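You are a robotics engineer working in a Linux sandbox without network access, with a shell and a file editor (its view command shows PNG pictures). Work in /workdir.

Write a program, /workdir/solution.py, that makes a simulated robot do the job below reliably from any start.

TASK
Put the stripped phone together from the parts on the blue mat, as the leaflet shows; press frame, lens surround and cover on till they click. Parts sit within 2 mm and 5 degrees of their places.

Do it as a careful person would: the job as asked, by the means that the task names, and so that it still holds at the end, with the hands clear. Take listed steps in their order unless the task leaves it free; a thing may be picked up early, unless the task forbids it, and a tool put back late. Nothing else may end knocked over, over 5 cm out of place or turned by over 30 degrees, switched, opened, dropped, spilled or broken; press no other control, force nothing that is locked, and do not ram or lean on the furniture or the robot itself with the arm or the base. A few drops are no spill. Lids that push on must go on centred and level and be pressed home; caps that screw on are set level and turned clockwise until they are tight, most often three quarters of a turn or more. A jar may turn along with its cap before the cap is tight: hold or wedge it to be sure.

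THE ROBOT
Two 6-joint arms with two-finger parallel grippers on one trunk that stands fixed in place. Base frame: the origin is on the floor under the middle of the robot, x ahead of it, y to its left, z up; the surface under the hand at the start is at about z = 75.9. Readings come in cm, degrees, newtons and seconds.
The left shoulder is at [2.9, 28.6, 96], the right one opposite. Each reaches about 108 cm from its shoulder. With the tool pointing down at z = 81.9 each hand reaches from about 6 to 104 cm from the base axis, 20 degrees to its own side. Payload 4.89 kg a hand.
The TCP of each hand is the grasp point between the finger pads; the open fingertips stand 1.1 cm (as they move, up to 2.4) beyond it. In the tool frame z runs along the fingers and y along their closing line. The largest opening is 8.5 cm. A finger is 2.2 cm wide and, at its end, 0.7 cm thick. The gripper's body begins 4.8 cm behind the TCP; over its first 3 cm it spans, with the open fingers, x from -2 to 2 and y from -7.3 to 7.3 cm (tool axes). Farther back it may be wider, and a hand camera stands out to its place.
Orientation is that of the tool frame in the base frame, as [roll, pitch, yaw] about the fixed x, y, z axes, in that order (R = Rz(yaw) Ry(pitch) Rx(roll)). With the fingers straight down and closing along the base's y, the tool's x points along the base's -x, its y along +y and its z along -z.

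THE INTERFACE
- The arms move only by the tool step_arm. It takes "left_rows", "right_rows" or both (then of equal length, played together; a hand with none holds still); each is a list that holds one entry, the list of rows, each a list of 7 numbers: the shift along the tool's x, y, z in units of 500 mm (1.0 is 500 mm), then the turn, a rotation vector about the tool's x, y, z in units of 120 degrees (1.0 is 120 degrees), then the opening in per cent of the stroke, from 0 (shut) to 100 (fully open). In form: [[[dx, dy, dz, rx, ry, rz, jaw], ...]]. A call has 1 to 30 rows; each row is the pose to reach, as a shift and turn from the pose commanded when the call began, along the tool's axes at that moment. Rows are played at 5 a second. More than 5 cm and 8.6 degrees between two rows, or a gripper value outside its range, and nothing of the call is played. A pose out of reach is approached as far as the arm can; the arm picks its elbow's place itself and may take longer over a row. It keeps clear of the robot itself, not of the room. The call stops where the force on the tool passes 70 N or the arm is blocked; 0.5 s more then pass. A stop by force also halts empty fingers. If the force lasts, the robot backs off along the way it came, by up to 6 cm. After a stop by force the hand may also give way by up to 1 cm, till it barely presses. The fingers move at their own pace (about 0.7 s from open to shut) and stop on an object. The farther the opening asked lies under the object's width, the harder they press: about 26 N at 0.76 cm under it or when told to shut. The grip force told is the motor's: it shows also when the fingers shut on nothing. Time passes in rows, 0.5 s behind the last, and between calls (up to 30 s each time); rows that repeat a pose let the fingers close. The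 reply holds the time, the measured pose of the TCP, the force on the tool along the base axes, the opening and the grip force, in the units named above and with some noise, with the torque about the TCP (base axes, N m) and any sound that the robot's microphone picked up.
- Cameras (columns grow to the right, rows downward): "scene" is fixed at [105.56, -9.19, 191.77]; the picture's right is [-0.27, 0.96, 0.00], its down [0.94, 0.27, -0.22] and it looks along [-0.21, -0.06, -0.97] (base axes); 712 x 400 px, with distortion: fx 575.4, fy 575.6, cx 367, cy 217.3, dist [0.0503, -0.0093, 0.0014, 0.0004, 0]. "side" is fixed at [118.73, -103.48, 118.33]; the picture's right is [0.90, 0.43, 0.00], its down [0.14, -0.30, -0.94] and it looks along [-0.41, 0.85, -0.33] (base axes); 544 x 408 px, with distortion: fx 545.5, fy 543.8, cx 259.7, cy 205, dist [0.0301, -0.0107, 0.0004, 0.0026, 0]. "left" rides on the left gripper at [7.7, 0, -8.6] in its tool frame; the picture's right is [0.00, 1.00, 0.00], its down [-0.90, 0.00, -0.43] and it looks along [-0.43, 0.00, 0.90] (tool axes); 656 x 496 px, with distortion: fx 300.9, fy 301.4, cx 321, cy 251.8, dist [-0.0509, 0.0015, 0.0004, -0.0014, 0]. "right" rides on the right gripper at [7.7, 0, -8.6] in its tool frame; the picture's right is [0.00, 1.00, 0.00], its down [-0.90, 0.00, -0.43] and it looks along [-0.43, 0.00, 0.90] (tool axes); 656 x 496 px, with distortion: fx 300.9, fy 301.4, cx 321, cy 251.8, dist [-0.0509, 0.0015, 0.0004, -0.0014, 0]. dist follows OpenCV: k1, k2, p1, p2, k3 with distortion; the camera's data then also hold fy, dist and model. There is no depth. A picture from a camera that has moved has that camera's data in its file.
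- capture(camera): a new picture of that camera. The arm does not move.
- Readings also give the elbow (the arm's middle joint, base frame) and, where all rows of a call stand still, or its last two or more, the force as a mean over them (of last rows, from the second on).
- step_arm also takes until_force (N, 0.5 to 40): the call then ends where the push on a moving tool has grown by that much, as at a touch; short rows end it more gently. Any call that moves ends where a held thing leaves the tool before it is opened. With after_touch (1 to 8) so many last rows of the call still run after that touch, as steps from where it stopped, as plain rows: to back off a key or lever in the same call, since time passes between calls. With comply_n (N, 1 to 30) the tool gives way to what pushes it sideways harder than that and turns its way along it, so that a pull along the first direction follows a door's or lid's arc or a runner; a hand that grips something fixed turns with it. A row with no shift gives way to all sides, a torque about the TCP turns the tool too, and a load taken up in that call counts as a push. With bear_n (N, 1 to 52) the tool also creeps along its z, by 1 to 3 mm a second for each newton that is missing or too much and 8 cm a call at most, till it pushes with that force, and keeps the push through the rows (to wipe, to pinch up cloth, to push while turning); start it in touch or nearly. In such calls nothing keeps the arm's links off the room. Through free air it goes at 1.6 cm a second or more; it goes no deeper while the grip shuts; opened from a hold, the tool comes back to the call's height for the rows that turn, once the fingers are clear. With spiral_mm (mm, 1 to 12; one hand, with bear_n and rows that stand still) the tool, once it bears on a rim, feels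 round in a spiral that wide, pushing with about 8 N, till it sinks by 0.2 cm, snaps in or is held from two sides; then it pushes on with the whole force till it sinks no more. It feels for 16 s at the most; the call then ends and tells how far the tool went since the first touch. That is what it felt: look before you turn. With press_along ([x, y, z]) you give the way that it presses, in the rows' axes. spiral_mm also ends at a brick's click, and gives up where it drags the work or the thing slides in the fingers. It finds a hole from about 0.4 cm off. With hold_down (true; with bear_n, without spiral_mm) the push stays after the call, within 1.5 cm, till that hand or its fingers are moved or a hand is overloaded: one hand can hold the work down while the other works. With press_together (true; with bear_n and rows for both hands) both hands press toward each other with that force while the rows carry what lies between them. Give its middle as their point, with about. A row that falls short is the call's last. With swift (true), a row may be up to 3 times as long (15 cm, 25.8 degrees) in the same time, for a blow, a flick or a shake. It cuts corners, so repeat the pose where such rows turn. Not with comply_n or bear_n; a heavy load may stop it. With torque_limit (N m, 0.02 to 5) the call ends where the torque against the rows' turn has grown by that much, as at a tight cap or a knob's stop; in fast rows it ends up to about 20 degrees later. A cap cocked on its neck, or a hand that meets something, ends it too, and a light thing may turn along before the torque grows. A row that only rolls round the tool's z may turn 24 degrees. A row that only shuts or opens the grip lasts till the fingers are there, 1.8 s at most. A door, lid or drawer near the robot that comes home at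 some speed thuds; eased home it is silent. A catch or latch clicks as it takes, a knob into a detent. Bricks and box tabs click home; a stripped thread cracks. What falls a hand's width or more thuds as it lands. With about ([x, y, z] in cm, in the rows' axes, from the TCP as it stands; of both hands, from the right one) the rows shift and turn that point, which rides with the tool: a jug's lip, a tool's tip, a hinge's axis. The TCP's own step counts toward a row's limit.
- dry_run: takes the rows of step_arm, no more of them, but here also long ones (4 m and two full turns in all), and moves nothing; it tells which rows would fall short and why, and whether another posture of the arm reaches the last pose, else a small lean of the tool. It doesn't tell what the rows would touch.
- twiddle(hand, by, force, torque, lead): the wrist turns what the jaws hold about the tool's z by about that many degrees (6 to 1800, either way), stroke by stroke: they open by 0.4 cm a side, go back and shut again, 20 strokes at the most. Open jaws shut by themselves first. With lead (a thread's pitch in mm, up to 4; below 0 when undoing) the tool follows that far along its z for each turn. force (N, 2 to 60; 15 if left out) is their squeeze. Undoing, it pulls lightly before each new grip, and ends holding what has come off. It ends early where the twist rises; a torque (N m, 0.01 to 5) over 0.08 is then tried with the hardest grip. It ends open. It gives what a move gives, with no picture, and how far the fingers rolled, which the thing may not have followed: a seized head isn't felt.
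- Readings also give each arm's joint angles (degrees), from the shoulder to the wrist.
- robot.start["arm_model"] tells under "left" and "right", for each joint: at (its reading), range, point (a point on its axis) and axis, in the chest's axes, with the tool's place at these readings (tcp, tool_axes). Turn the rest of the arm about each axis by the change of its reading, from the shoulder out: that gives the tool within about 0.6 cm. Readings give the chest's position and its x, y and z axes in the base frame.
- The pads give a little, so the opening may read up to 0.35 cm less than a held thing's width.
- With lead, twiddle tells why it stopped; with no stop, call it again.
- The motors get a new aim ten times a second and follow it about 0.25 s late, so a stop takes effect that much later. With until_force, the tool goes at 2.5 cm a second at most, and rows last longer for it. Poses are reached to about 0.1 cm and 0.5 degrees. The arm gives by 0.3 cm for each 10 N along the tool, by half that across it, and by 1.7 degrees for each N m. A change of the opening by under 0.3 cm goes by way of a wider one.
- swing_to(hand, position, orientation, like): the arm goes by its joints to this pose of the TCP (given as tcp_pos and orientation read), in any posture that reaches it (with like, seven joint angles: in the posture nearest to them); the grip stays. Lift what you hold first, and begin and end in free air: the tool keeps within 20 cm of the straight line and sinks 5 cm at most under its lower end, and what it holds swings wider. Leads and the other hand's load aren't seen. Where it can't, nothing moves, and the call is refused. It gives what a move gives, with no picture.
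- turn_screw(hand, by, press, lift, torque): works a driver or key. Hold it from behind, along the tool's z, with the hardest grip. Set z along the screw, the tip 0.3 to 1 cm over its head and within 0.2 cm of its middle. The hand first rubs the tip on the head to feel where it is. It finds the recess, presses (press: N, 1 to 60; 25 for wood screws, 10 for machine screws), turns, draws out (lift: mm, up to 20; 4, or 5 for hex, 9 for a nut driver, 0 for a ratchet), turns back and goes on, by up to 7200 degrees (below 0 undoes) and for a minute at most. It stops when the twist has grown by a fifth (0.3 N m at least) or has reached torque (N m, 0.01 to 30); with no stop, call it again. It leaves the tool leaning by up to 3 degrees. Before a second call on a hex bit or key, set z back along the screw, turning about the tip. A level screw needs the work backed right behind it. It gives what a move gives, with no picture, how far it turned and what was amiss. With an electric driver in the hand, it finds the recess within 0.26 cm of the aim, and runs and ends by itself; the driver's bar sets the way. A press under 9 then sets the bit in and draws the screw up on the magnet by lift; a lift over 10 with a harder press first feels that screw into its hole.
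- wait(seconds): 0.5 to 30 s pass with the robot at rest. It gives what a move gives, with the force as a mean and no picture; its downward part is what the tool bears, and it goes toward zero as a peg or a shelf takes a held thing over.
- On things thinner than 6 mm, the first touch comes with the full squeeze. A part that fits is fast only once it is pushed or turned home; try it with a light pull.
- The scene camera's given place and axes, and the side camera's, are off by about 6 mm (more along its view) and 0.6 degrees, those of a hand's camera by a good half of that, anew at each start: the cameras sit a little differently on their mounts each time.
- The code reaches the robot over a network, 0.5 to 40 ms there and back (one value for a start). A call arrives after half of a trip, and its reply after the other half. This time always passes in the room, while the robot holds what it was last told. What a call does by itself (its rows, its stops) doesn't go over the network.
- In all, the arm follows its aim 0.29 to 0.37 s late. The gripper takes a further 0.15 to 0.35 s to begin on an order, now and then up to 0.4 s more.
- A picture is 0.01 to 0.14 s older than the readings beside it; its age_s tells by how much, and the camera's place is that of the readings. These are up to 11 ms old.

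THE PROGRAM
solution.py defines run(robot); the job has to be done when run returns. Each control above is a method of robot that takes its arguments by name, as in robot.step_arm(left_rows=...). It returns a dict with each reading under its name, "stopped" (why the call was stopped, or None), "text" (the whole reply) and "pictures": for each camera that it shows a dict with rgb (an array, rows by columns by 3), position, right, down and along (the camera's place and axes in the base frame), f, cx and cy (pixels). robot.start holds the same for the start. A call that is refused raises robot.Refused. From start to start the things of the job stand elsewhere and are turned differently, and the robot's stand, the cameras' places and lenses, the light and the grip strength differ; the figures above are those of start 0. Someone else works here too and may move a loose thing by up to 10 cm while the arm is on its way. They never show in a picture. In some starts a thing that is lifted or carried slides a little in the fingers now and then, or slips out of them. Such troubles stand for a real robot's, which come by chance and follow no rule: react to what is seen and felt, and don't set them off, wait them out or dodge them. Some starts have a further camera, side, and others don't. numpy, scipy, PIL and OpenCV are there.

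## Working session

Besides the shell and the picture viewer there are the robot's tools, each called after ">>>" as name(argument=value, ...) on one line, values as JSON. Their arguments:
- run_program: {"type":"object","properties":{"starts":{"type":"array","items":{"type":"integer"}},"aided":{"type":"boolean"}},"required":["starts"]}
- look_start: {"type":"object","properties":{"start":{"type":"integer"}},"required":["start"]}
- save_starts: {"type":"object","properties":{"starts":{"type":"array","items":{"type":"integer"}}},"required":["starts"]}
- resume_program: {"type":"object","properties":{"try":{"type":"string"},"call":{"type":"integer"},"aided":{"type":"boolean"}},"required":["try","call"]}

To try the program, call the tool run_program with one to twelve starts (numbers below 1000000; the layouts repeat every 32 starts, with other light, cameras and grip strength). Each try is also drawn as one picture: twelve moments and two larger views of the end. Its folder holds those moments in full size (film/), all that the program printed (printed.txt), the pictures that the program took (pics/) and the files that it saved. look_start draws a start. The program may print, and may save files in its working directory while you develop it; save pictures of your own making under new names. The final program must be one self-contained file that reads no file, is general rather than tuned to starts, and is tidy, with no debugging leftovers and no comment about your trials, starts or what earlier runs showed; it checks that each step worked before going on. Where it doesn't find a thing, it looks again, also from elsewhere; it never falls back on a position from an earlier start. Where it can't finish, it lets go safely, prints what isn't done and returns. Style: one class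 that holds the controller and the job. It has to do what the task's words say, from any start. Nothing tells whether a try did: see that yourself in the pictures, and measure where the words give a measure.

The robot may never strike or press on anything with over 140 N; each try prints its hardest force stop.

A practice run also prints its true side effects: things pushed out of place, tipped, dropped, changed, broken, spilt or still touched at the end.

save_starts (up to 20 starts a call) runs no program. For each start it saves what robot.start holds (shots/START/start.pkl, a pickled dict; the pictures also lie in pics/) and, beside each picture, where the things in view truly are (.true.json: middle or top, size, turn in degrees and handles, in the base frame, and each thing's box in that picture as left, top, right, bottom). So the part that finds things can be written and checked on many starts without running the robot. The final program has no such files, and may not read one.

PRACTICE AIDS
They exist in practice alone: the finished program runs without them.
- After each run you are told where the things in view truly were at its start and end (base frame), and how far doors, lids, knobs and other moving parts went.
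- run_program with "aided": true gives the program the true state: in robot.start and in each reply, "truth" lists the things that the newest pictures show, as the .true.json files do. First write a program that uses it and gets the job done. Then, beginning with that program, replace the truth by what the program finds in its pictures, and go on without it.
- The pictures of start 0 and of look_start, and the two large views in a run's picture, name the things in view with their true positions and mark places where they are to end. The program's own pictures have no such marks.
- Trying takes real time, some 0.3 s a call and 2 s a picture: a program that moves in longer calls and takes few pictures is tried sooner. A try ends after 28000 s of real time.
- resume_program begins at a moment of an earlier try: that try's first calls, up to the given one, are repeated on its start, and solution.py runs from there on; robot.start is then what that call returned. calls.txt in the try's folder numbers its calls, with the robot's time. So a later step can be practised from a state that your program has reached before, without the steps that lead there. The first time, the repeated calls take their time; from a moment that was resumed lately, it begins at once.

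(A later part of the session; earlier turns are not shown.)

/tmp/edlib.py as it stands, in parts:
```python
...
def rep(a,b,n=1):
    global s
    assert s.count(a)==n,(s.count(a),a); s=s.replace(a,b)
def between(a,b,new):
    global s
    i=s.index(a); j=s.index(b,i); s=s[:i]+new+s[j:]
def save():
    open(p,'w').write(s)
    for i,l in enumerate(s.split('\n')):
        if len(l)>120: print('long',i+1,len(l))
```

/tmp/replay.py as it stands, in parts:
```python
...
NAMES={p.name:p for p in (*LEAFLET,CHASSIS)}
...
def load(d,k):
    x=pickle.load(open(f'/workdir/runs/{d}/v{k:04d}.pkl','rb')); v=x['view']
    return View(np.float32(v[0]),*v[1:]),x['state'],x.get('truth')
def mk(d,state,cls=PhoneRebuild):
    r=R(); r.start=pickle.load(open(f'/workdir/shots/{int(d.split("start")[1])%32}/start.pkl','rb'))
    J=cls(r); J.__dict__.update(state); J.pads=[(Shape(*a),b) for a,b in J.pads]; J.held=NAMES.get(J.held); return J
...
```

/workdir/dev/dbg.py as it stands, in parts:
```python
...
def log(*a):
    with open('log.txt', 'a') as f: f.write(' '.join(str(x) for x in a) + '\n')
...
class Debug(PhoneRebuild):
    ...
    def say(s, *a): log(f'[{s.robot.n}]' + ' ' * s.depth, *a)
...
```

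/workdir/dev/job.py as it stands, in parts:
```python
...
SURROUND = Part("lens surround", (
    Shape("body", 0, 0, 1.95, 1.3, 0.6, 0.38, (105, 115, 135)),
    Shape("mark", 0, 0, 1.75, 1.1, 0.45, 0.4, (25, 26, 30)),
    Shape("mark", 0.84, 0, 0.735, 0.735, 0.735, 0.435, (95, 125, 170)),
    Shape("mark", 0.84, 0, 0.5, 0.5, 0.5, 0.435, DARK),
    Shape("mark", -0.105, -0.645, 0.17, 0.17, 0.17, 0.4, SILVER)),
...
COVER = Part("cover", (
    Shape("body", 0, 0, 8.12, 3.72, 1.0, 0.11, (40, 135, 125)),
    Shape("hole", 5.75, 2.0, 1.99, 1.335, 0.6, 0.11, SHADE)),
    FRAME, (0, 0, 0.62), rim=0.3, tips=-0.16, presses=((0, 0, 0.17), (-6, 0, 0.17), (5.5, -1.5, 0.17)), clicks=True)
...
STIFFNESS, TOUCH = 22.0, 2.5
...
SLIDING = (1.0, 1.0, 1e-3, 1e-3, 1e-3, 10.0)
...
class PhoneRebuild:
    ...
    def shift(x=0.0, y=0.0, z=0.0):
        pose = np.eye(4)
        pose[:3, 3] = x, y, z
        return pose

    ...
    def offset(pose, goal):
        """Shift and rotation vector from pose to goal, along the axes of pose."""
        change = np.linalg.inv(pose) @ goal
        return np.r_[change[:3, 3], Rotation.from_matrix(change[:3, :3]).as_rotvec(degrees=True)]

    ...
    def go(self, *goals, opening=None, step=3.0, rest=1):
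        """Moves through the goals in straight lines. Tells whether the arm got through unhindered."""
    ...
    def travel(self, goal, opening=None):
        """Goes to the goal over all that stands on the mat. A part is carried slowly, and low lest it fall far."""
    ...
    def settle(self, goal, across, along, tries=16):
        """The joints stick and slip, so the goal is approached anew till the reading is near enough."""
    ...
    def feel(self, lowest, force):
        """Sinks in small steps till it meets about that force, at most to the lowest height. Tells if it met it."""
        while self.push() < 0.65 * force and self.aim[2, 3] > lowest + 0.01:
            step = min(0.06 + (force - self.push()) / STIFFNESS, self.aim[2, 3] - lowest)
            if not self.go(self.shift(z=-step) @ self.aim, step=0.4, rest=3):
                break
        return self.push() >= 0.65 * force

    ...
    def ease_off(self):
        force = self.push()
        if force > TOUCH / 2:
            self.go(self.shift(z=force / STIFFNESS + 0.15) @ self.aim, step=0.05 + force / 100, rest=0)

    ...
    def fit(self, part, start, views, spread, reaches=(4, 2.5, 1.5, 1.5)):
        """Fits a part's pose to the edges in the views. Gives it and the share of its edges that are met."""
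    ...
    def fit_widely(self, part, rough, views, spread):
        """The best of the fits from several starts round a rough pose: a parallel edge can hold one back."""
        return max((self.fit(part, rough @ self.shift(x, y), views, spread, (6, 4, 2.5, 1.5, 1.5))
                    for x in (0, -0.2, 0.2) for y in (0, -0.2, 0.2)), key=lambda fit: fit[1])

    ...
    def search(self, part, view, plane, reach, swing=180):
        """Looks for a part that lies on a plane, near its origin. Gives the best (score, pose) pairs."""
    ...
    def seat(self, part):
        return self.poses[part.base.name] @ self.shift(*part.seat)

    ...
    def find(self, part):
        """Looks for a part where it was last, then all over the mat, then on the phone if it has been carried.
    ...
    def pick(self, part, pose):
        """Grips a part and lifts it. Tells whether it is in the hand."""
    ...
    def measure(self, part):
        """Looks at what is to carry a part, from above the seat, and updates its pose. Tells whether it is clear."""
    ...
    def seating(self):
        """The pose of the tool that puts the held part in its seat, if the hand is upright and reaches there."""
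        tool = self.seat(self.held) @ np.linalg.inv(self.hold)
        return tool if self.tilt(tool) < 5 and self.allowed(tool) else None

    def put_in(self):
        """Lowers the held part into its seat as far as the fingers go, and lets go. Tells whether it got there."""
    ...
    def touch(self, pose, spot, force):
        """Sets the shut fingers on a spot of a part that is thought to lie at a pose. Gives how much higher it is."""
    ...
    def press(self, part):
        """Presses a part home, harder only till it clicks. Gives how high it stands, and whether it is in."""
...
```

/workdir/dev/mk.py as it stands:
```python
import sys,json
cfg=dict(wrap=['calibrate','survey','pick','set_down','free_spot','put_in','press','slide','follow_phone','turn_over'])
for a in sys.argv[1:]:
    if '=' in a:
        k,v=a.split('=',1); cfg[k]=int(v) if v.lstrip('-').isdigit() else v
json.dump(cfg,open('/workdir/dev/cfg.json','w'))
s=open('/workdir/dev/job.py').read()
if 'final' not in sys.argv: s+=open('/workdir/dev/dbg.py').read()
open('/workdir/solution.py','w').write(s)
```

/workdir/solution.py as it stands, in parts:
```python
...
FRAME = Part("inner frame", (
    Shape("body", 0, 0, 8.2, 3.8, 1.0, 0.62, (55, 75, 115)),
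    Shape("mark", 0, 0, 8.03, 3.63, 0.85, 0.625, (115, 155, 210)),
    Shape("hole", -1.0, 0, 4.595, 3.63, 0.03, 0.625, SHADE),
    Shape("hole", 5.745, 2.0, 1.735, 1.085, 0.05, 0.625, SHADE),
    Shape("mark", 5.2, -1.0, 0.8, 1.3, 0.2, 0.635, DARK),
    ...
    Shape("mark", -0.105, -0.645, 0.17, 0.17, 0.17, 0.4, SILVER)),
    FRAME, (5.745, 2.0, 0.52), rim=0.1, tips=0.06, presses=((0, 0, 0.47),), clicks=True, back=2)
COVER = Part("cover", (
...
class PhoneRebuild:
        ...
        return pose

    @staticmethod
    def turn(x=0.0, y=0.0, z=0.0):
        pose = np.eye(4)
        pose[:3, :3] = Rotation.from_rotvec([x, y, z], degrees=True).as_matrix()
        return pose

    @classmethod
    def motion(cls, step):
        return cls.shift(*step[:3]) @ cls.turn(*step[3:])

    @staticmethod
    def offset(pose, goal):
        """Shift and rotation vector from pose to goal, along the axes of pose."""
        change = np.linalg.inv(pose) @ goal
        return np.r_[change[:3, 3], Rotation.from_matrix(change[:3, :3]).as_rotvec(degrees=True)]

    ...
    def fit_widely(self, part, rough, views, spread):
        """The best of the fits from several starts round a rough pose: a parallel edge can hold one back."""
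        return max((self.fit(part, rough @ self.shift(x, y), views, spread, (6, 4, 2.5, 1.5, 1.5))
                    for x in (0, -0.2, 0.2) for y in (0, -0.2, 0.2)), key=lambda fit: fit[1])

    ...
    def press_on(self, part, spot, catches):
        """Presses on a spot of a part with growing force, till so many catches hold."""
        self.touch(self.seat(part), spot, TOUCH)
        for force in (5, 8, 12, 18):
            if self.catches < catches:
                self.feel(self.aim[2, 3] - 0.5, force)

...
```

```bash
cd /workdir && python3 - <<'EOF'
import re,glob,collections
res=collections.defaultdict(list)
for f in sorted(glob.glob('runs/0[23]*/log.txt')):
    steps={}
    try:
        for l in open(f.replace('log.txt','steps.txt')):
            m=re.match(r'(\d+) .*F=\[([^\]]*)\].* w=([\d.-]+)',l)
            if m: steps[int(m[1])]=(float(m[2].split(',')[2]),float(m[3]))
    except: continue
    part=None
    for l in open(f):
        m=re.search(r'=== INSTALL (.*) t ',l)
        if m: part=m[1]
        m=re.search(r'\[(\d+)\] TEXT.*heard: snap',l)
        if m and int(m[1]) in steps: res[part].append(steps[int(m[1])])
for k,v in res.items(): print(k,len(v),'held',sorted(round(a,1) for a,w in v if w>0.5),'\n   pressed',sorted(round(a,1) for a,w in v if w<=0.5))
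EOF
cat > dev/exp_catch.py <<'EOF'
part = SURROUND
J.failed_grasps, J.shoved = [], []
J.earlier, J.hold, J.fell = None, None, False
J.measure(part); pose = J.find(part); J.poses[part.name] = pose
J.pick(part, pose)
J.travel(J.shift(z=part.rim + 0.9) @ J.seating())
tool = J.seating(); J.settle(J.shift(z=part.rim + 0.25) @ tool, 0.06, 0.15)
up = J.aim; down = J.shift(z=-0.48) @ up
J.say('MULTI'); J.go(*[down] * 4, *[up] * 4, *[down] * 4, *[up] * 4, *[down] * 4, *[up] * 4, step=0.6)
J.say('catches', J.catches)
J.put_in(); J.press(part); J.done.append(part.name)
for spot in ((-1.4, 0, 0.47), (1.4, 0, 0.47), (0, 0.8, 0.47), (0, -0.8, 0.47), (0, 0, 0.47)):
    J.say('SPOT', spot, J.touch(J.seat(part), spot, TOUCH))
    for force in (5, 8):
        J.feel(J.aim[2, 3] - 0.5, force)
for force in (12, 18, 24, 30):
    J.feel(J.aim[2, 3] - 0.5, force)
J.ease_off()
J.measure(COVER)
EOF
python3 dev/mk.py resume=/workdir/runs/038_start114/state_8.pkl exp=/workdir/dev/exp_catch.py
```

```text
inner frame 46 held [0.9, 1.1, 1.3, 1.6, 1.6, 1.7, 1.8, 1.9, 1.9, 2.0, 2.2, 2.3, 2.3, 2.4, 2.4, 2.4, 2.5, 2.6, 2.7, 2.8, 2.8, 3.2, 3.2, 3.3, 3.4, 3.5, 3.6, 3.6, 3.8, 3.8, 4.0, 4.8, 4.9, 5.1, 5.6] 
   pressed [1.2, 1.9, 4.0, 4.2, 4.8, 4.9, 5.1, 5.5, 7.1, 7.1, 7.2]
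lens surround 33 held [1.2, 1.3, 1.8, 2.1, 2.5, 3.4] 
   pressed [0.4, 0.9, 1.0, 1.1, 1.2, 1.3, 1.3, 1.4, 1.4, 1.4, 1.6, 1.6, 1.6, 1.7, 2.0, 2.1, 2.2, 2.3, 2.4, 2.4, 2.4, 2.5, 2.6, 2.7, 2.9, 3.3, 4.9]
cover 28 held [] 
   pressed [0.1, 1.9, 2.0, 2.1, 2.2, 2.2, 2.3, 2.4, 2.5, 2.7, 2.8, 2.8, 2.8, 2.9, 2.9, 2.9, 3.0, 3.0, 3.6, 4.2, 4.2, 4.2, 4.4, 4.5, 4.6, 4.7, 4.8, 6.6]
None 2 held [2.6] 
   pressed [7.2]
```

>>> resume_program(try="038_start114", call=388, aided=true)

```text
start 114: the program ran to its end; ended at 771 s after 92 calls; force stops 0; side effects: none; picture: runs/040_start114/film.png
truly, at the start (base frame, cm): logic board middle [90.6, 11.0, 77.5], turned -90.0 degrees; large camera middle [91.3, 3.2, 77.5], turned -90.0 degrees; small camera middle [91.3, -1.8, 77.5], turned -90.0 degrees; socket board middle [85.3, 3.2, 77.5], turned -90.0 degrees; phone loudspeaker middle [85.3, -2.3, 77.5], turned -90.0 degrees; vibration motor middle [78.3, -2.3, 77.5], turned -90.0 degrees; phone battery middle [80.3, 11.5, 77.5], turned -90.0 degrees; inner frame middle [82.8, 36.8, 77.6], turned -90.0 degrees; lens surround middle [78.3, 3.2, 77.5], turned -90.0 degrees; teal phone cover middle [84.6, 48.3, 77.4], turned -90.0 degrees; phone rebuild leaflet middle [75.9, -31.8, 89.2], turned -101.0 degrees; phone chassis middle [82.8, 24.0, 78.2], turned -90.0 degrees; blue repair mat middle [82.8, 24.0, 77.1], turned -90.0 degrees
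truly, at the end (base frame, cm): logic board middle [88.6, 24.0, 78.3], turned -90.0 degrees; large camera middle [89.4, 25.9, 78.4], turned -90.0 degrees; small camera middle [87.7, 25.9, 78.4], turned -90.0 degrees; socket board middle [76.3, 23.6, 78.3], turned -90.0 degrees; phone loudspeaker middle [76.3, 26.3, 78.3], turned -90.0 degrees; vibration motor middle [76.8, 21.2, 78.3], turned -90.0 degrees; phone battery middle [82.0, 24.0, 78.3], turned -90.0 degrees; inner frame middle [82.8, 24.0, 78.4], turned -90.0 degrees; lens surround middle [88.6, 26.0, 78.8], turned -90.0 degrees; teal phone cover middle [84.6, 48.3, 77.4], turned -90.0 degrees; phone chassis middle [82.9, 24.0, 78.2], turned -90.0 degrees; blue repair mat middle [82.8, 24.0, 77.1], turned -90.0 degrees; solder reel middle [107.2, 30.0, 77.1], turned -90.0 degrees; screw tray middle [102.5, 40.0, 76.6], turned -86.0 degrees; phone rebuild leaflet middle [75.9, -31.8, 89.2], turned -101.0 degrees; tip sponge middle [112.5, 30.0, 76.6]
truly, parts that move: screwdriver swivel turns from 0 (shut) to 360 (open) degrees: 0 at the start, 0 to 0 on the way, 0 at the end; glue remover rod turns from 0 (shut) to 360 (open) degrees: 0 at the start, 0 to 0 on the way, 0 at the end; glue remover switch slides from 0 (shut) to 6 (open) mm: 0 at the start, 0 to 0 on the way, 0 at the end
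calls 480 clock 771.2 catches 1 real 121s
```

```bash
cd /workdir && sed -n '/MULTI/,$p' runs/040_start114/log.txt | cut -c1-200
```

```text
[409] MULTI
[410] catches 1
[412]     TRUTH inner frame ([82.8, 24.0, 78.4], -90.0, 0, [78.1, 78.7])
[412]     TRUTH lens surround ([88.2, 25.9, 79.9], -89.0, 6, [79.5, 80.3])
[412]     TRUTH phone chassis ([82.8, 24.0, 78.2], -90.0, 0, [77.9, 78.4])
[412]  fit lens surround v412 n=1 share=0.79 [5.546 1.943 1.467 0.023 0.1   0.42 ] moved [ 0.    -0.     0.    -0.     0.     0.001]
[412]  hold [ 0.186 -0.002 -2.475 -0.003  0.038  0.148]
[419]  settle x7 err [-0.05   0.008  0.018] [0.003 0.138 0.038] F=0.0
[424]  settle x5 err [ 0.01  -0.022  0.12 ] [-0.097  0.038  0.038] F=2.2
[425]  grip 3.20 -> 3.2 g=0.1 F=[0.34, 0.19, 1.24] tips=0.549
[426] PUT_IN  -> True
  [432] TEXT None heard: snap
[432]  feel(2.5) True x4 tips=0.917 at [5.553 1.934] [-0.53, 0.0, 2.54] catches 2
[433] PRESS lens surround -> (np.float64(-0.0036236961821316527), True)
[438] feel(2.5) True x3 tips=0.917 at [4.193 2.005] [-0.19, -0.48, 1.66] catches 2
[438] SPOT (-1.4, 0, 0.47) -0.003623355718076482
[439] feel(5) True x1 tips=0.907 at [4.193 2.005] [-0.6, 0.06, 4.06] catches 2
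[440] feel(8) True x1 tips=0.887 at [4.203 1.995] [-1.86, 0.45, 9.69] catches 2
[447] feel(2.5) True x4 tips=0.917 at [7.053 1.922] [-0.38, 0.12, 2.3] catches 2
[447] SPOT (1.4, 0, 0.47) -0.0036240366461868234
[448] feel(5) True x1 tips=0.907 at [7.063 1.922] [-1.07, -0.08, 5.19] catches 2
[449] feel(8) True x1 tips=0.897 at [7.083 1.912] [-1.78, 0.67, 8.5] catches 2
[456] feel(2.5) True x4 tips=0.927 at [5.544 2.704] [0.08, 0.11, 2.48] catches 2
[456] SPOT (0, 0.8, 0.47) 0.0063762390507520195
[457] feel(5) True x1 tips=0.907 at [5.554 2.704] [-0.5, 0.29, 5.9] catches 2
[457] feel(8) True x0 tips=0.907 at [5.554 2.704] [-0.5, 0.29, 5.9] catches 2
[464] feel(2.5) True x4 tips=0.907 at [5.542 1.184] [1.14, 0.89, 2.11] catches 2
[464] SPOT (0, -0.8, 0.47) -0.013623631415001114
[465] feel(5) True x1 tips=0.887 at [5.542 1.184] [-0.49, 0.71, 5.93] catches 2
[465] feel(8) True x0 tips=0.887 at [5.542 1.184] [-0.49, 0.71, 5.93] catches 2
[472] feel(2.5) True x4 tips=0.897 at [5.563 1.914] [-0.04, 0.07, 2.02] catches 2
[472] SPOT (0, 0, 0.47) -0.023623696182127674
[473] feel(5) True x1 tips=0.877 at [5.563 1.914] [-0.75, 0.27, 5.9] catches 2
[473] feel(8) True x0 tips=0.877 at [5.563 1.914] [-0.75, 0.27, 5.9] catches 2
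[474] feel(12) True x1 tips=0.867 at [5.573 1.914] [-1.93, 0.66, 11.36] catches 2
[475] feel(18) True x1 tips=0.867 at [5.583 1.884] [-3.79, 0.73, 16.71] catches 2
[475] feel(24) True x0 tips=0.867 at [5.583 1.884] [-3.79, 0.73, 16.71] catches 2
  [476] TEXT None heard: pop
[476] feel(30) True x1 tips=0.837 at [5.593 1.904] [-4.49, -1.15, 25.12] catches 1
[480]    TRUTH logic board ([88.6, 24.0, 78.3], -90.0, 0, [78.1, 78.5])
[480]    TRUTH large camera ([89.4, 25.9, 78.4], -90.0, 0, [78.1, 78.6])
[480]    TRUTH small camera ([87.7, 25.9, 78.4], -90.0, 0, [78.1, 78.6])
[480]    TRUTH socket board ([76.3, 23.6, 78.3], -90.0, 0, [78.1, 78.6])
[480]    TRUTH phone loudspeaker ([76.3, 26.3, 78.3], -90.0, 0, [78.1, 78.6])
[480]    TRUTH vibration motor ([76.8, 21.2, 78.3], -90.0, 0, [78.1, 78.5])
[480]    TRUTH phone battery ([82.0, 24.0, 78.3], -90.0, 0, [78.1, 78.6])
[480]    TRUTH lens surround ([88.6, 26.0, 78.8], -90.0, 0, [78.6, 79.1])
[480]    TRUTH phone chassis ([82.9, 24.0, 78.2], -90.0, 0, [77.9, 78.4])
[480] fitw inner frame v480 share=0.97 [ 0.045  0.021 -0.07   0.    -0.    -0.05 ] moved [ 0.062  0.119  0.    -0.    -0.    -0.586]
```

```bash
cd /workdir && for f in runs/02[5-9]*/log.txt runs/03*/log.txt; do a=$(grep "fitw inner frame" $f | sed 's/.*share=//; s/\[.*moved//' | tr -s ' ' | tr '\n' '|'); [ -n "$a" ] && echo "$(basename $(dirname $f)) $a" | cut -c1-200; done | tail -36; ls runs/038_start114/*frame*
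```

```text
027_start70 0.95 [-0.044 0.009 0. -0. -0. -0.059]|0.93 [ 0.017 -0.009 0. -0. -0. 0.049]|
027_start71 0.95 [ 0.002 -0.011 0. -0. -0. 0.084]|0.99 [-0.012 0.012 0. -0. -0. 0.022]|
027_start72 0.94 [-0.001 0.088 -0. 0. -0. -0.044]|0.88 [-0.02 -0.06 0. 0. -0. 0.053]|
027_start73 0.66 [ 0.038 -0.043 -0. 0. -0. 0.551]|0.79 [-0.028 0.041 0. 0. -0. -0.564]|0.91 [-0.103 0.072 0. 0. -0. -0.353]|
027_start74 0.75 [-0.02 -0.045 0. -0. -0. 0.203]|0.85 [-0.096 0.006 0. -0. -0. -0.018]|
027_start75 0.66 [ 0.01 -0.039 -0. 0. -0. 0.316]|0.75 [-0.017 0.04 0. 0. 0. -0.526]|0.93 [-0.086 0.043 0. -0. -0. -0.514]|
027_start76 0.92 [ 0.001 -0.011 0. -0. -0. -0.227]|0.97 [-0.035 0.014 0. 0. -0. 0.062]|
028_start77 0.95 [-0.01 0.007 0. -0. -0. 0.062]|0.93 [-0.057 0.021 0. -0. -0. 0.183]|
028_start78 0.76 [-0.02 -0.033 0. 0. -0. 0.591]|0.96 [-0.079 0.055 0. -0. -0. -0.563]|0.98 [ 0.019 0.012 0. -0. -0. 0.011]|0.98 [ 0.007 -0.018 0. 0. -0. -0.024]|0.97 [ 0.015 0.004 0. 0. -0. -0.011]|0.
028_start79 0.96 [ 0.039 -0.004 0. -0. -0. -0.226]|0.95 [-0.071 0.038 0. 0. -0. 0.147]|
028_start80 0.96 [-0.034 -0.021 -0. 0. -0. 0.026]|0.90 [-0.048 -0.019 0. 0. -0. -0.035]|
028_start81 0.94 [-0.024 -0.035 0. -0. -0. -0.208]|0.95 [-0.015 0.022 0. -0. -0. 0.205]|
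028_start82 0.96 [-0.001 -0.053 -0. 0. -0. -0.11 ]|0.95 [-0.023 0.043 0. -0. -0. -0.011]|
028_start84 0.72 [ 0.011 -0.036 -0. 0. -0. 0.613]|0.95 [-0.03 0.053 0. -0. -0. -0.607]|
028_start85 0.94 [-0.045 -0.015 0. -0. -0. 0.036]|0.97 [ 0.008 -0.01 0. -0. -0. 0.074]|
028_start86 0.97 [-0.006 -0.051 0. -0. -0. 0.058]|0.90 [-0.033 0.037 0. -0. -0. 0.007]|
028_start87 0.72 [ 0.004 -0.016 0. 0. -0. 0.455]|0.96 [-0.068 0.043 -0. 0. -0. -0.562]|
028_start89 0.70 [ 0.005 -0.031 -0. 0. -0. 0.455]|0.69 [-0.002 0.019 0. 0. -0. -0.035]|0.78 [-0.055 0.039 0. 0. -0. -0.407]|0.91 [-0.036 0.083 0. 0. -0. -0.239]|
028_start90 0.63 [-0.003 -0.025 -0. 0. -0. 0.541]|0.75 [-0.003 0.048 0. 0. -0. -0.554]|0.91 [-0.082 0.054 0. -0. -0. -0.498]|0.37 [-0.015 0.002 0. 0. -0. 0.08 ]|0.34 [-0.249 -0.049 0. -0. 0. -1.07 ]|0
029_start10 0.96 [ 0.013 -0.015 0. 0. -0. 0.035]|
029_start11 0.95 [ 0.039 -0.002 0. -0. -0. -0.049]|
029_start6 0.90 [ 0.007 -0.077 0. 0. -0. -0.059]|
029_start8 0.93 [ 0.019 -0.036 0. 0. -0. -0.057]|
031_start11 0.97 [ 0.026 -0.016 0. 0. -0. -0.082]|
031_start6 0.92 [ 0.049 -0.095 -0. 0. -0. 0.024]|
032_start11 0.95 [ 0.028 -0.002 0. 0. -0. -0.008]|0.95 [-0.045 0.01 -0. 0. -0. 0.02 ]|0.97 [ 0.028 -0.029 0. 0. -0. -0.009]|0.96 [-0.022 0.003 0. 0. -0. -0.001]|0.67 [ 0.018 -0.039 0. 0. -0. 0.608]|0.
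032_start6 0.70 [ 0.017 -0.024 0. 0. -0. 0.482]|0.72 [-0.028 0.006 -0. 0. -0. 0.032]|0.71 [ 0.014 -0.022 0. 0. -0. -0.032]|0.74 [ 0.012 0.004 0. 0. -0. 0.061]|0.69 [-0.003 0.004 -0. 0. -0. -0.059]|0.7
032_start9 0.97 [-0.012 0.025 0. 0. -0. -0.077]|0.96 [ 0.031 0.01 0. -0. -0. 0.004]|0.63 [-0.012 -0.027 -0. 0. -0. 0.604]|0.74 [ 0.006 0.009 0. 0. -0. -0.558]|0.60 [-0.014 -0.01 -0. 0. -0. 0.033]|0.76
033_start11 0.96 [ 0.041 -0.016 -0. 0. -0. -0.05 ]|0.95 [ 0.018 -0.002 0. -0. -0. -0.032]|0.98 [-0.018 -0.011 -0. 0. -0. 0.029]|0.97 [ 0.011 0.007 -0. 0. -0. 0.006]|0.98 [ 0.003 0.003 0. 0. -0. 0.017]
033_start25 0.93 [ 0.027 -0.006 0. -0. -0. 0.002]|0.95 [-0.011 -0.007 0. -0. -0. 0.022]|0.96 [ 0.002 0.011 0. -0. -0. 0.01 ]|0.93 [-0.01 -0. 0. -0. -0. -0.005]|0.90 [ 0.015 -0.017 0. -0. -0. -0.027]|0
033_start6 0.70 [-0.003 -0.014 -0. 0. -0. 0.498]|0.95 [-0.028 0.021 0. 0. -0. -0.579]|0.64 [ 0.001 -0.002 0. -0. -0. -0.046]|0.54 [-0.001 -0.016 0. 0. -0. 0.09 ]|
033_start9 0.98 [ 0.068 -0.055 0. -0. -0. -0.004]|0.98 [-0.018 -0.004 0. -0. -0. 0.038]|0.95 [-0.009 0.007 0. -0. -0. -0.02 ]|0.88 [ 0.028 0.001 0. -0. -0. 0.018]|0.97 [-0.017 0.002 0. -0. -0. -0. ]|0
034_start11 0.96 [ 0.037 0.008 -0. 0. -0. -0.003]|0.95 [-0.012 -0.001 -0. 0. 0. -0.042]|0.93 [ 0.025 -0.009 0. 0. -0. 0.013]|0.96 [-0.015 0.015 -0. 0. -0. 0.022]|0.95 [ 0.002 -0. -0. 0. -0. 0.002]|0.9
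034_start25 0.97 [-0.034 -0.022 0. -0. -0. -0.108]|0.94 [ 0.002 0.001 -0. 0. -0. 0.013]|0.94 [-0.023 0.008 -0. 0. -0. 0.022]|0.48 [ 0.015 -0.24 0. -0. -0. 0.048]|0.68 [-0.095 -0.137 -0. -0. 0. 1.965]|
034_start9 0.97 [ 0.056 -0.053 0. -0. -0. -0.063]|0.97 [-0.021 -0.017 0. -0. -0. 0.021]|0.97 [ 0.014 0.013 0. -0. -0. -0.018]|0.97 [-0.019 -0.031 0. -0. -0. 0.033]|0.96 [-0.017 0.011 0. -0. -0. 0.007]
038_start114 0.76 [ 0.058 -0.06 -0. 0. -0. 0.319]|0.97 [-0.024 0.066 0. -0. -0. -0.5 ]|
runs/038_start114/f0354_inner_frame.jpg
runs/038_start114/f0362_inner_frame.jpg
runs/038_start114/f0364_inner_frame.jpg
runs/038_start114/f0391_inner_frame.jpg
runs/038_start114/f0426_inner_frame.jpg
```

View /workdir/runs/038_start114/f0391_inner_frame.jpg

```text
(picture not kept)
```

```bash
cd /workdir && cat /tmp/replay.py | head -60; cat /tmp/edlib.py
```

```text
import sys,pickle,glob,re,numpy as np,importlib
sys.path.insert(0,'/workdir/dev')
np.set_printoptions(suppress=True, precision=2, linewidth=200)
import job
from job import *
NAMES={p.name:p for p in (*LEAFLET,CHASSIS)}
TN={'logic board':'logic board','large camera':'large camera','small camera':'small camera','socket board':'socket board','loudspeaker':'phone loudspeaker','vibration motor':'vibration motor','battery':'phone battery','inner frame':'inner frame','lens surround':'lens surround','cover':'teal phone cover','chassis':'phone chassis'}
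class R: pass
def load(d,k):
    x=pickle.load(open(f'/workdir/runs/{d}/v{k:04d}.pkl','rb')); v=x['view']
    return View(np.float32(v[0]),*v[1:]),x['state'],x.get('truth')
def mk(d,state,cls=PhoneRebuild):
    r=R(); r.start=pickle.load(open(f'/workdir/shots/{int(d.split("start")[1])%32}/start.pkl','rb'))
    J=cls(r); J.__dict__.update(state); J.pads=[(Shape(*a),b) for a,b in J.pads]; J.held=NAMES.get(J.held); return J
def true_of(truth,name):
    if not truth: return None
    th=truth['things'] if isinstance(truth,dict) else truth
    return next(((t['centre'],t['yaw']+90,t['tilt']) for t in th if t['name']==TN[name]),None)
def keys(d): return [int(f[-8:-4]) for f in sorted(glob.glob(f'/workdir/runs/{d}/v*.pkl'))]
p='/workdir/dev/job.py'; s=open(p).read()
def rep(a,b,n=1):
    global s
    assert s.count(a)==n,(s.count(a),a); s=s.replace(a,b)
def between(a,b,new):
    global s
    i=s.index(a); j=s.index(b,i); s=s[:i]+new+s[j:]
def save():
    open(p,'w').write(s)
    for i,l in enumerate(s.split('\n')):
        if len(l)>120: print('long',i+1,len(l))
```

```bash
cd /workdir && cat > /tmp/t_fw.py <<'EOF'
import sys; sys.path.insert(0,'/tmp')
from replay import *
import os
np.set_printoptions(suppress=True, precision=3, linewidth=200)
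import collections
stats=collections.defaultdict(list)
for f in sorted(glob.glob('/workdir/runs/02[78]*/log.txt')+glob.glob('/workdir/runs/038*/log.txt')):
    d=f.split('/')[-2]; cur=None
    for l in open(f):
        m=re.search(r'=== INSTALL (.*) t ',l)
        if m: cur=m[1]; first=True
        m=re.search(r'fitw (.*) v(\d+) share=([\d.]+)',l)
        if m and cur and first and os.path.exists(f'/workdir/runs/{d}/v{int(m[2]):04d}.pkl'):
            first=False
            view,state,truth=load(d,int(m[2])); J=mk(d,state); part=NAMES[m[1]]; rough=J.poses[part.name]
            p0,s0=J.fit_widely(part,rough,[view],SLIDING)
            p1,s1=J.fit(part,rough,[view],SLIDING,(2.5,1.5,1.5))
            fits=[J.fit(part,rough@J.shift(x,y),[view],SLIDING,(2.5,1.5,1.5)) for x in (0,-.1,.1) for y in (0,-.1,.1)]
            p2,s2=max(fits,key=lambda f:f[1])
            stats[cur].append((s0,s1,s2))
            if max(s1,s2)>s0+0.03 or s0<0.8: print(d,cur,'|',m[1],f'{s0:.2f}',J.offset(rough,p0)[[0,1,5]],f'{s1:.2f}',J.offset(rough,p1)[[0,1,5]],f'{s2:.2f}',J.offset(rough,p2)[[0,1,5]])
for k,v in stats.items(): print(k,len(v),np.min(v,0),np.mean(v,0))
EOF
time python3 /tmp/t_fw.py
```

```text
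027_start64 large camera | logic board 0.77 [-0.039 -0.021 -0.332] 0.77 [-0.039 -0.021 -0.334] 0.79 [-0.039 -0.021 -0.356]
027_start65 small camera | logic board 0.70 [ 0.09  -0.016  0.266] 0.70 [ 0.09  -0.016  0.27 ] 0.70 [ 0.09  -0.015  0.276]
027_start66 small camera | logic board 0.85 [ 0.036  0.009 -0.281] 0.85 [ 0.036  0.009 -0.279] 0.89 [ 0.025  0.007 -0.156]
027_start66 lens surround | inner frame 0.61 [ 0.014 -0.031  0.42 ] 0.93 [ 0.009  0.028 -0.156] 0.94 [ 0.009  0.028 -0.158]
027_start67 large camera | logic board 0.82 [ 0.013  0.036 -0.17 ] 0.82 [ 0.013  0.036 -0.167] 0.86 [ 0.005  0.036 -0.122]
027_start69 small camera | logic board 0.76 [ 0.042 -0.034 -0.175] 0.76 [ 0.042 -0.034 -0.172] 0.78 [ 0.032 -0.033  0.015]
027_start70 small camera | logic board 0.80 [ 0.001 -0.033 -0.288] 0.80 [ 0.001 -0.033 -0.289] 0.81 [ 0.02  -0.033 -0.636]
027_start73 lens surround | inner frame 0.66 [ 0.038 -0.043  0.551] 0.97 [ 0.038  0.016 -0.027] 0.97 [ 0.038  0.016 -0.027]
027_start74 small camera | logic board 0.85 [-0.01   0.044 -0.006] 0.85 [-0.01   0.044 -0.007] 0.89 [-0.018  0.044  0.061]
027_start74 lens surround | inner frame 0.75 [-0.02  -0.045  0.203] 0.84 [-0.023 -0.019 -0.075] 0.84 [-0.023 -0.019 -0.075]
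027_start75 small camera | logic board 0.71 [ 0.028 -0.048 -0.125] 0.71 [ 0.028 -0.048 -0.116] 0.75 [ 0.02  -0.048 -0.264]
027_start75 lens surround | inner frame 0.66 [ 0.01  -0.039  0.316] 0.97 [ 0.016  0.014 -0.215] 0.97 [ 0.017  0.014 -0.215]
028_start77 small camera | logic board 0.83 [-0.008  0.036  0.161] 0.81 [-0.009  0.036  0.152] 0.88 [-0.015  0.037  0.092]
028_start77 large camera | logic board 0.80 [ 0.021 -0.065 -0.382] 0.79 [ 0.021 -0.065 -0.384] 0.84 [ 0.017 -0.064 -0.299]
028_start78 large camera | logic board 0.89 [ 0.018  0.024 -0.182] 0.88 [ 0.018  0.024 -0.171] 0.92 [ 0.024  0.025 -0.242]
028_start78 lens surround | inner frame 0.76 [-0.02  -0.033  0.591] 0.96 [-0.021  0.023 -0.017] 0.96 [-0.021  0.023 -0.017]
028_start79 large camera | logic board 0.75 [-0.036 -0.082  0.305] 0.75 [-0.036 -0.081  0.299] 0.75 [-0.036 -0.081  0.299]
028_start80 small camera | logic board 0.78 [ 0.05   0.019 -0.142] 0.78 [ 0.05   0.019 -0.141] 0.78 [ 0.05   0.019 -0.141]
028_start80 large camera | logic board 0.85 [0.023 0.028 0.019] 0.85 [0.023 0.028 0.021] 0.90 [ 0.019  0.028 -0.024]
028_start84 small camera | logic board 0.77 [ 0.063 -0.037 -0.213] 0.77 [ 0.063 -0.037 -0.216] 0.77 [ 0.063 -0.037 -0.222]
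028_start84 lens surround | inner frame 0.72 [ 0.011 -0.036  0.613] 0.95 [ 0.014  0.031 -0.049] 0.95 [ 0.014  0.031 -0.049]
028_start85 large camera | logic board 0.76 [ 0.011 -0.063 -0.564] 0.75 [ 0.012 -0.063 -0.565] 0.85 [-0.002 -0.064 -0.438]
028_start87 small camera | logic board 0.78 [-0.025 -0.     0.572] 0.78 [-0.025 -0.     0.56 ] 0.78 [-0.025 -0.     0.56 ]
028_start87 lens surround | inner frame 0.72 [ 0.004 -0.016  0.455] 0.95 [ 0.007  0.036 -0.115] 0.95 [ 0.007  0.036 -0.115]
028_start89 small camera | logic board 0.75 [ 0.015 -0.063  0.223] 0.74 [ 0.015 -0.063  0.217] 0.85 [-0.003 -0.064  0.194]
028_start89 large camera | logic board 0.78 [-0.017 -0.017 -0.1  ] 0.78 [-0.017 -0.017 -0.088] 0.81 [-0.019 -0.017 -0.087]
028_start89 lens surround | inner frame 0.70 [ 0.005 -0.031  0.455] 0.99 [ 0.001  0.021 -0.091] 0.99 [ 0.001  0.021 -0.09 ]
028_start90 lens surround | inner frame 0.63 [-0.003 -0.025  0.541] 0.96 [-0.009  0.037 -0.073] 0.96 [-0.009  0.037 -0.071]
038_start114 small camera | logic board 0.78 [ 0.043 -0.045 -0.064] 0.78 [ 0.043 -0.045 -0.06 ] 0.78 [ 0.043 -0.045 -0.06 ]
038_start114 lens surround | inner frame 0.76 [ 0.058 -0.06   0.319] 0.94 [ 0.063 -0.003 -0.27 ] 0.95 [ 0.063 -0.003 -0.269]
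logic board 25 [0.985 0.983 0.985] [0.996 0.995 0.996]
small camera 25 [0.697 0.701 0.704] [0.826 0.824 0.841]
large camera 25 [0.753 0.753 0.753] [0.85  0.846 0.864]
socket board 25 [0.938 0.938 0.938] [0.985 0.986 0.987]
vibration motor 25 [0.909 0.909 0.911] [0.964 0.964 0.965]
loudspeaker 25 [0.828 0.828 0.83 ] [0.911 0.91  0.912]
battery 25 [0.909 0.902 0.904] [0.986 0.985 0.985]
inner frame 25 [0.949 0.867 0.949] [0.983 0.977 0.985]
lens surround 25 [0.614 0.668 0.835] [0.847 0.933 0.946]
cover 25 [0.825 0.528 0.825] [0.931 0.86  0.932]
real	2m20.106s
user	2m18.984s
sys	0m0.403s
```

```bash
cd /workdir && cat > /tmp/e13.py <<'EOF'
import sys; sys.path.insert(0,'/tmp')
from edlib import *
between('''        """The best of the fits from several starts round a rough pose''','''    @classmethod
    def paint''','''        """The best of a close fit and of wide ones from round a rough pose: a parallel edge can lead one astray."""
        wide = [self.fit(part, rough @ self.shift(x, y), views, spread, (6, 4, 2.5, 1.5, 1.5))
                for x in (0, -0.2, 0.2) for y in (0, -0.2, 0.2)]
        return max(*wide, self.fit(part, rough, views, spread, (2.5, 1.5, 1.5)), key=lambda fit: fit[1])

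''')
rep("for force in (5, 8, 12, 18):","for force in (5, 8, 12, 15):")
rep('''    FRAME, (5.745, 2.0, 0.52), rim=0.1, tips=0.06, presses=((0, 0, 0.47),), clicks=True, back=2)''',
'''    FRAME, (5.745, 2.0, 0.52), rim=0.1, tips=0.06, presses=((0, 0, 0.47), (-1.4, 0, 0.47), (1.4, 0, 0.47)),
    clicks=True, back=2)''')
save()
EOF
python3 /tmp/e13.py && python3 dev/mk.py final && cp solution.py dev/job_v13.py && diff dev/job_v12.py solution.py; python3 -c "import ast;ast.parse(open('/workdir/solution.py').read())"
```

```text
86c86,87
<     FRAME, (5.745, 2.0, 0.52), rim=0.1, tips=0.06, presses=((0, 0, 0.47),), clicks=True, back=2)
---
>     FRAME, (5.745, 2.0, 0.52), rim=0.1, tips=0.06, presses=((0, 0, 0.47), (-1.4, 0, 0.47), (1.4, 0, 0.47)),
>     clicks=True, back=2)
510,512c511,514
<         """The best of the fits from several starts round a rough pose: a parallel edge can hold one back."""
<         return max((self.fit(part, rough @ self.shift(x, y), views, spread, (6, 4, 2.5, 1.5, 1.5))
<                     for x in (0, -0.2, 0.2) for y in (0, -0.2, 0.2)), key=lambda fit: fit[1])
---
>         """The best of a close fit and of wide ones from round a rough pose: a parallel edge can lead one astray."""
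>         wide = [self.fit(part, rough @ self.shift(x, y), views, spread, (6, 4, 2.5, 1.5, 1.5))
>                 for x in (0, -0.2, 0.2) for y in (0, -0.2, 0.2)]
>         return max(*wide, self.fit(part, rough, views, spread, (2.5, 1.5, 1.5)), key=lambda fit: fit[1])
1182c1184
<         for force in (5, 8, 12, 18):
---
>         for force in (5, 8, 12, 15):
```

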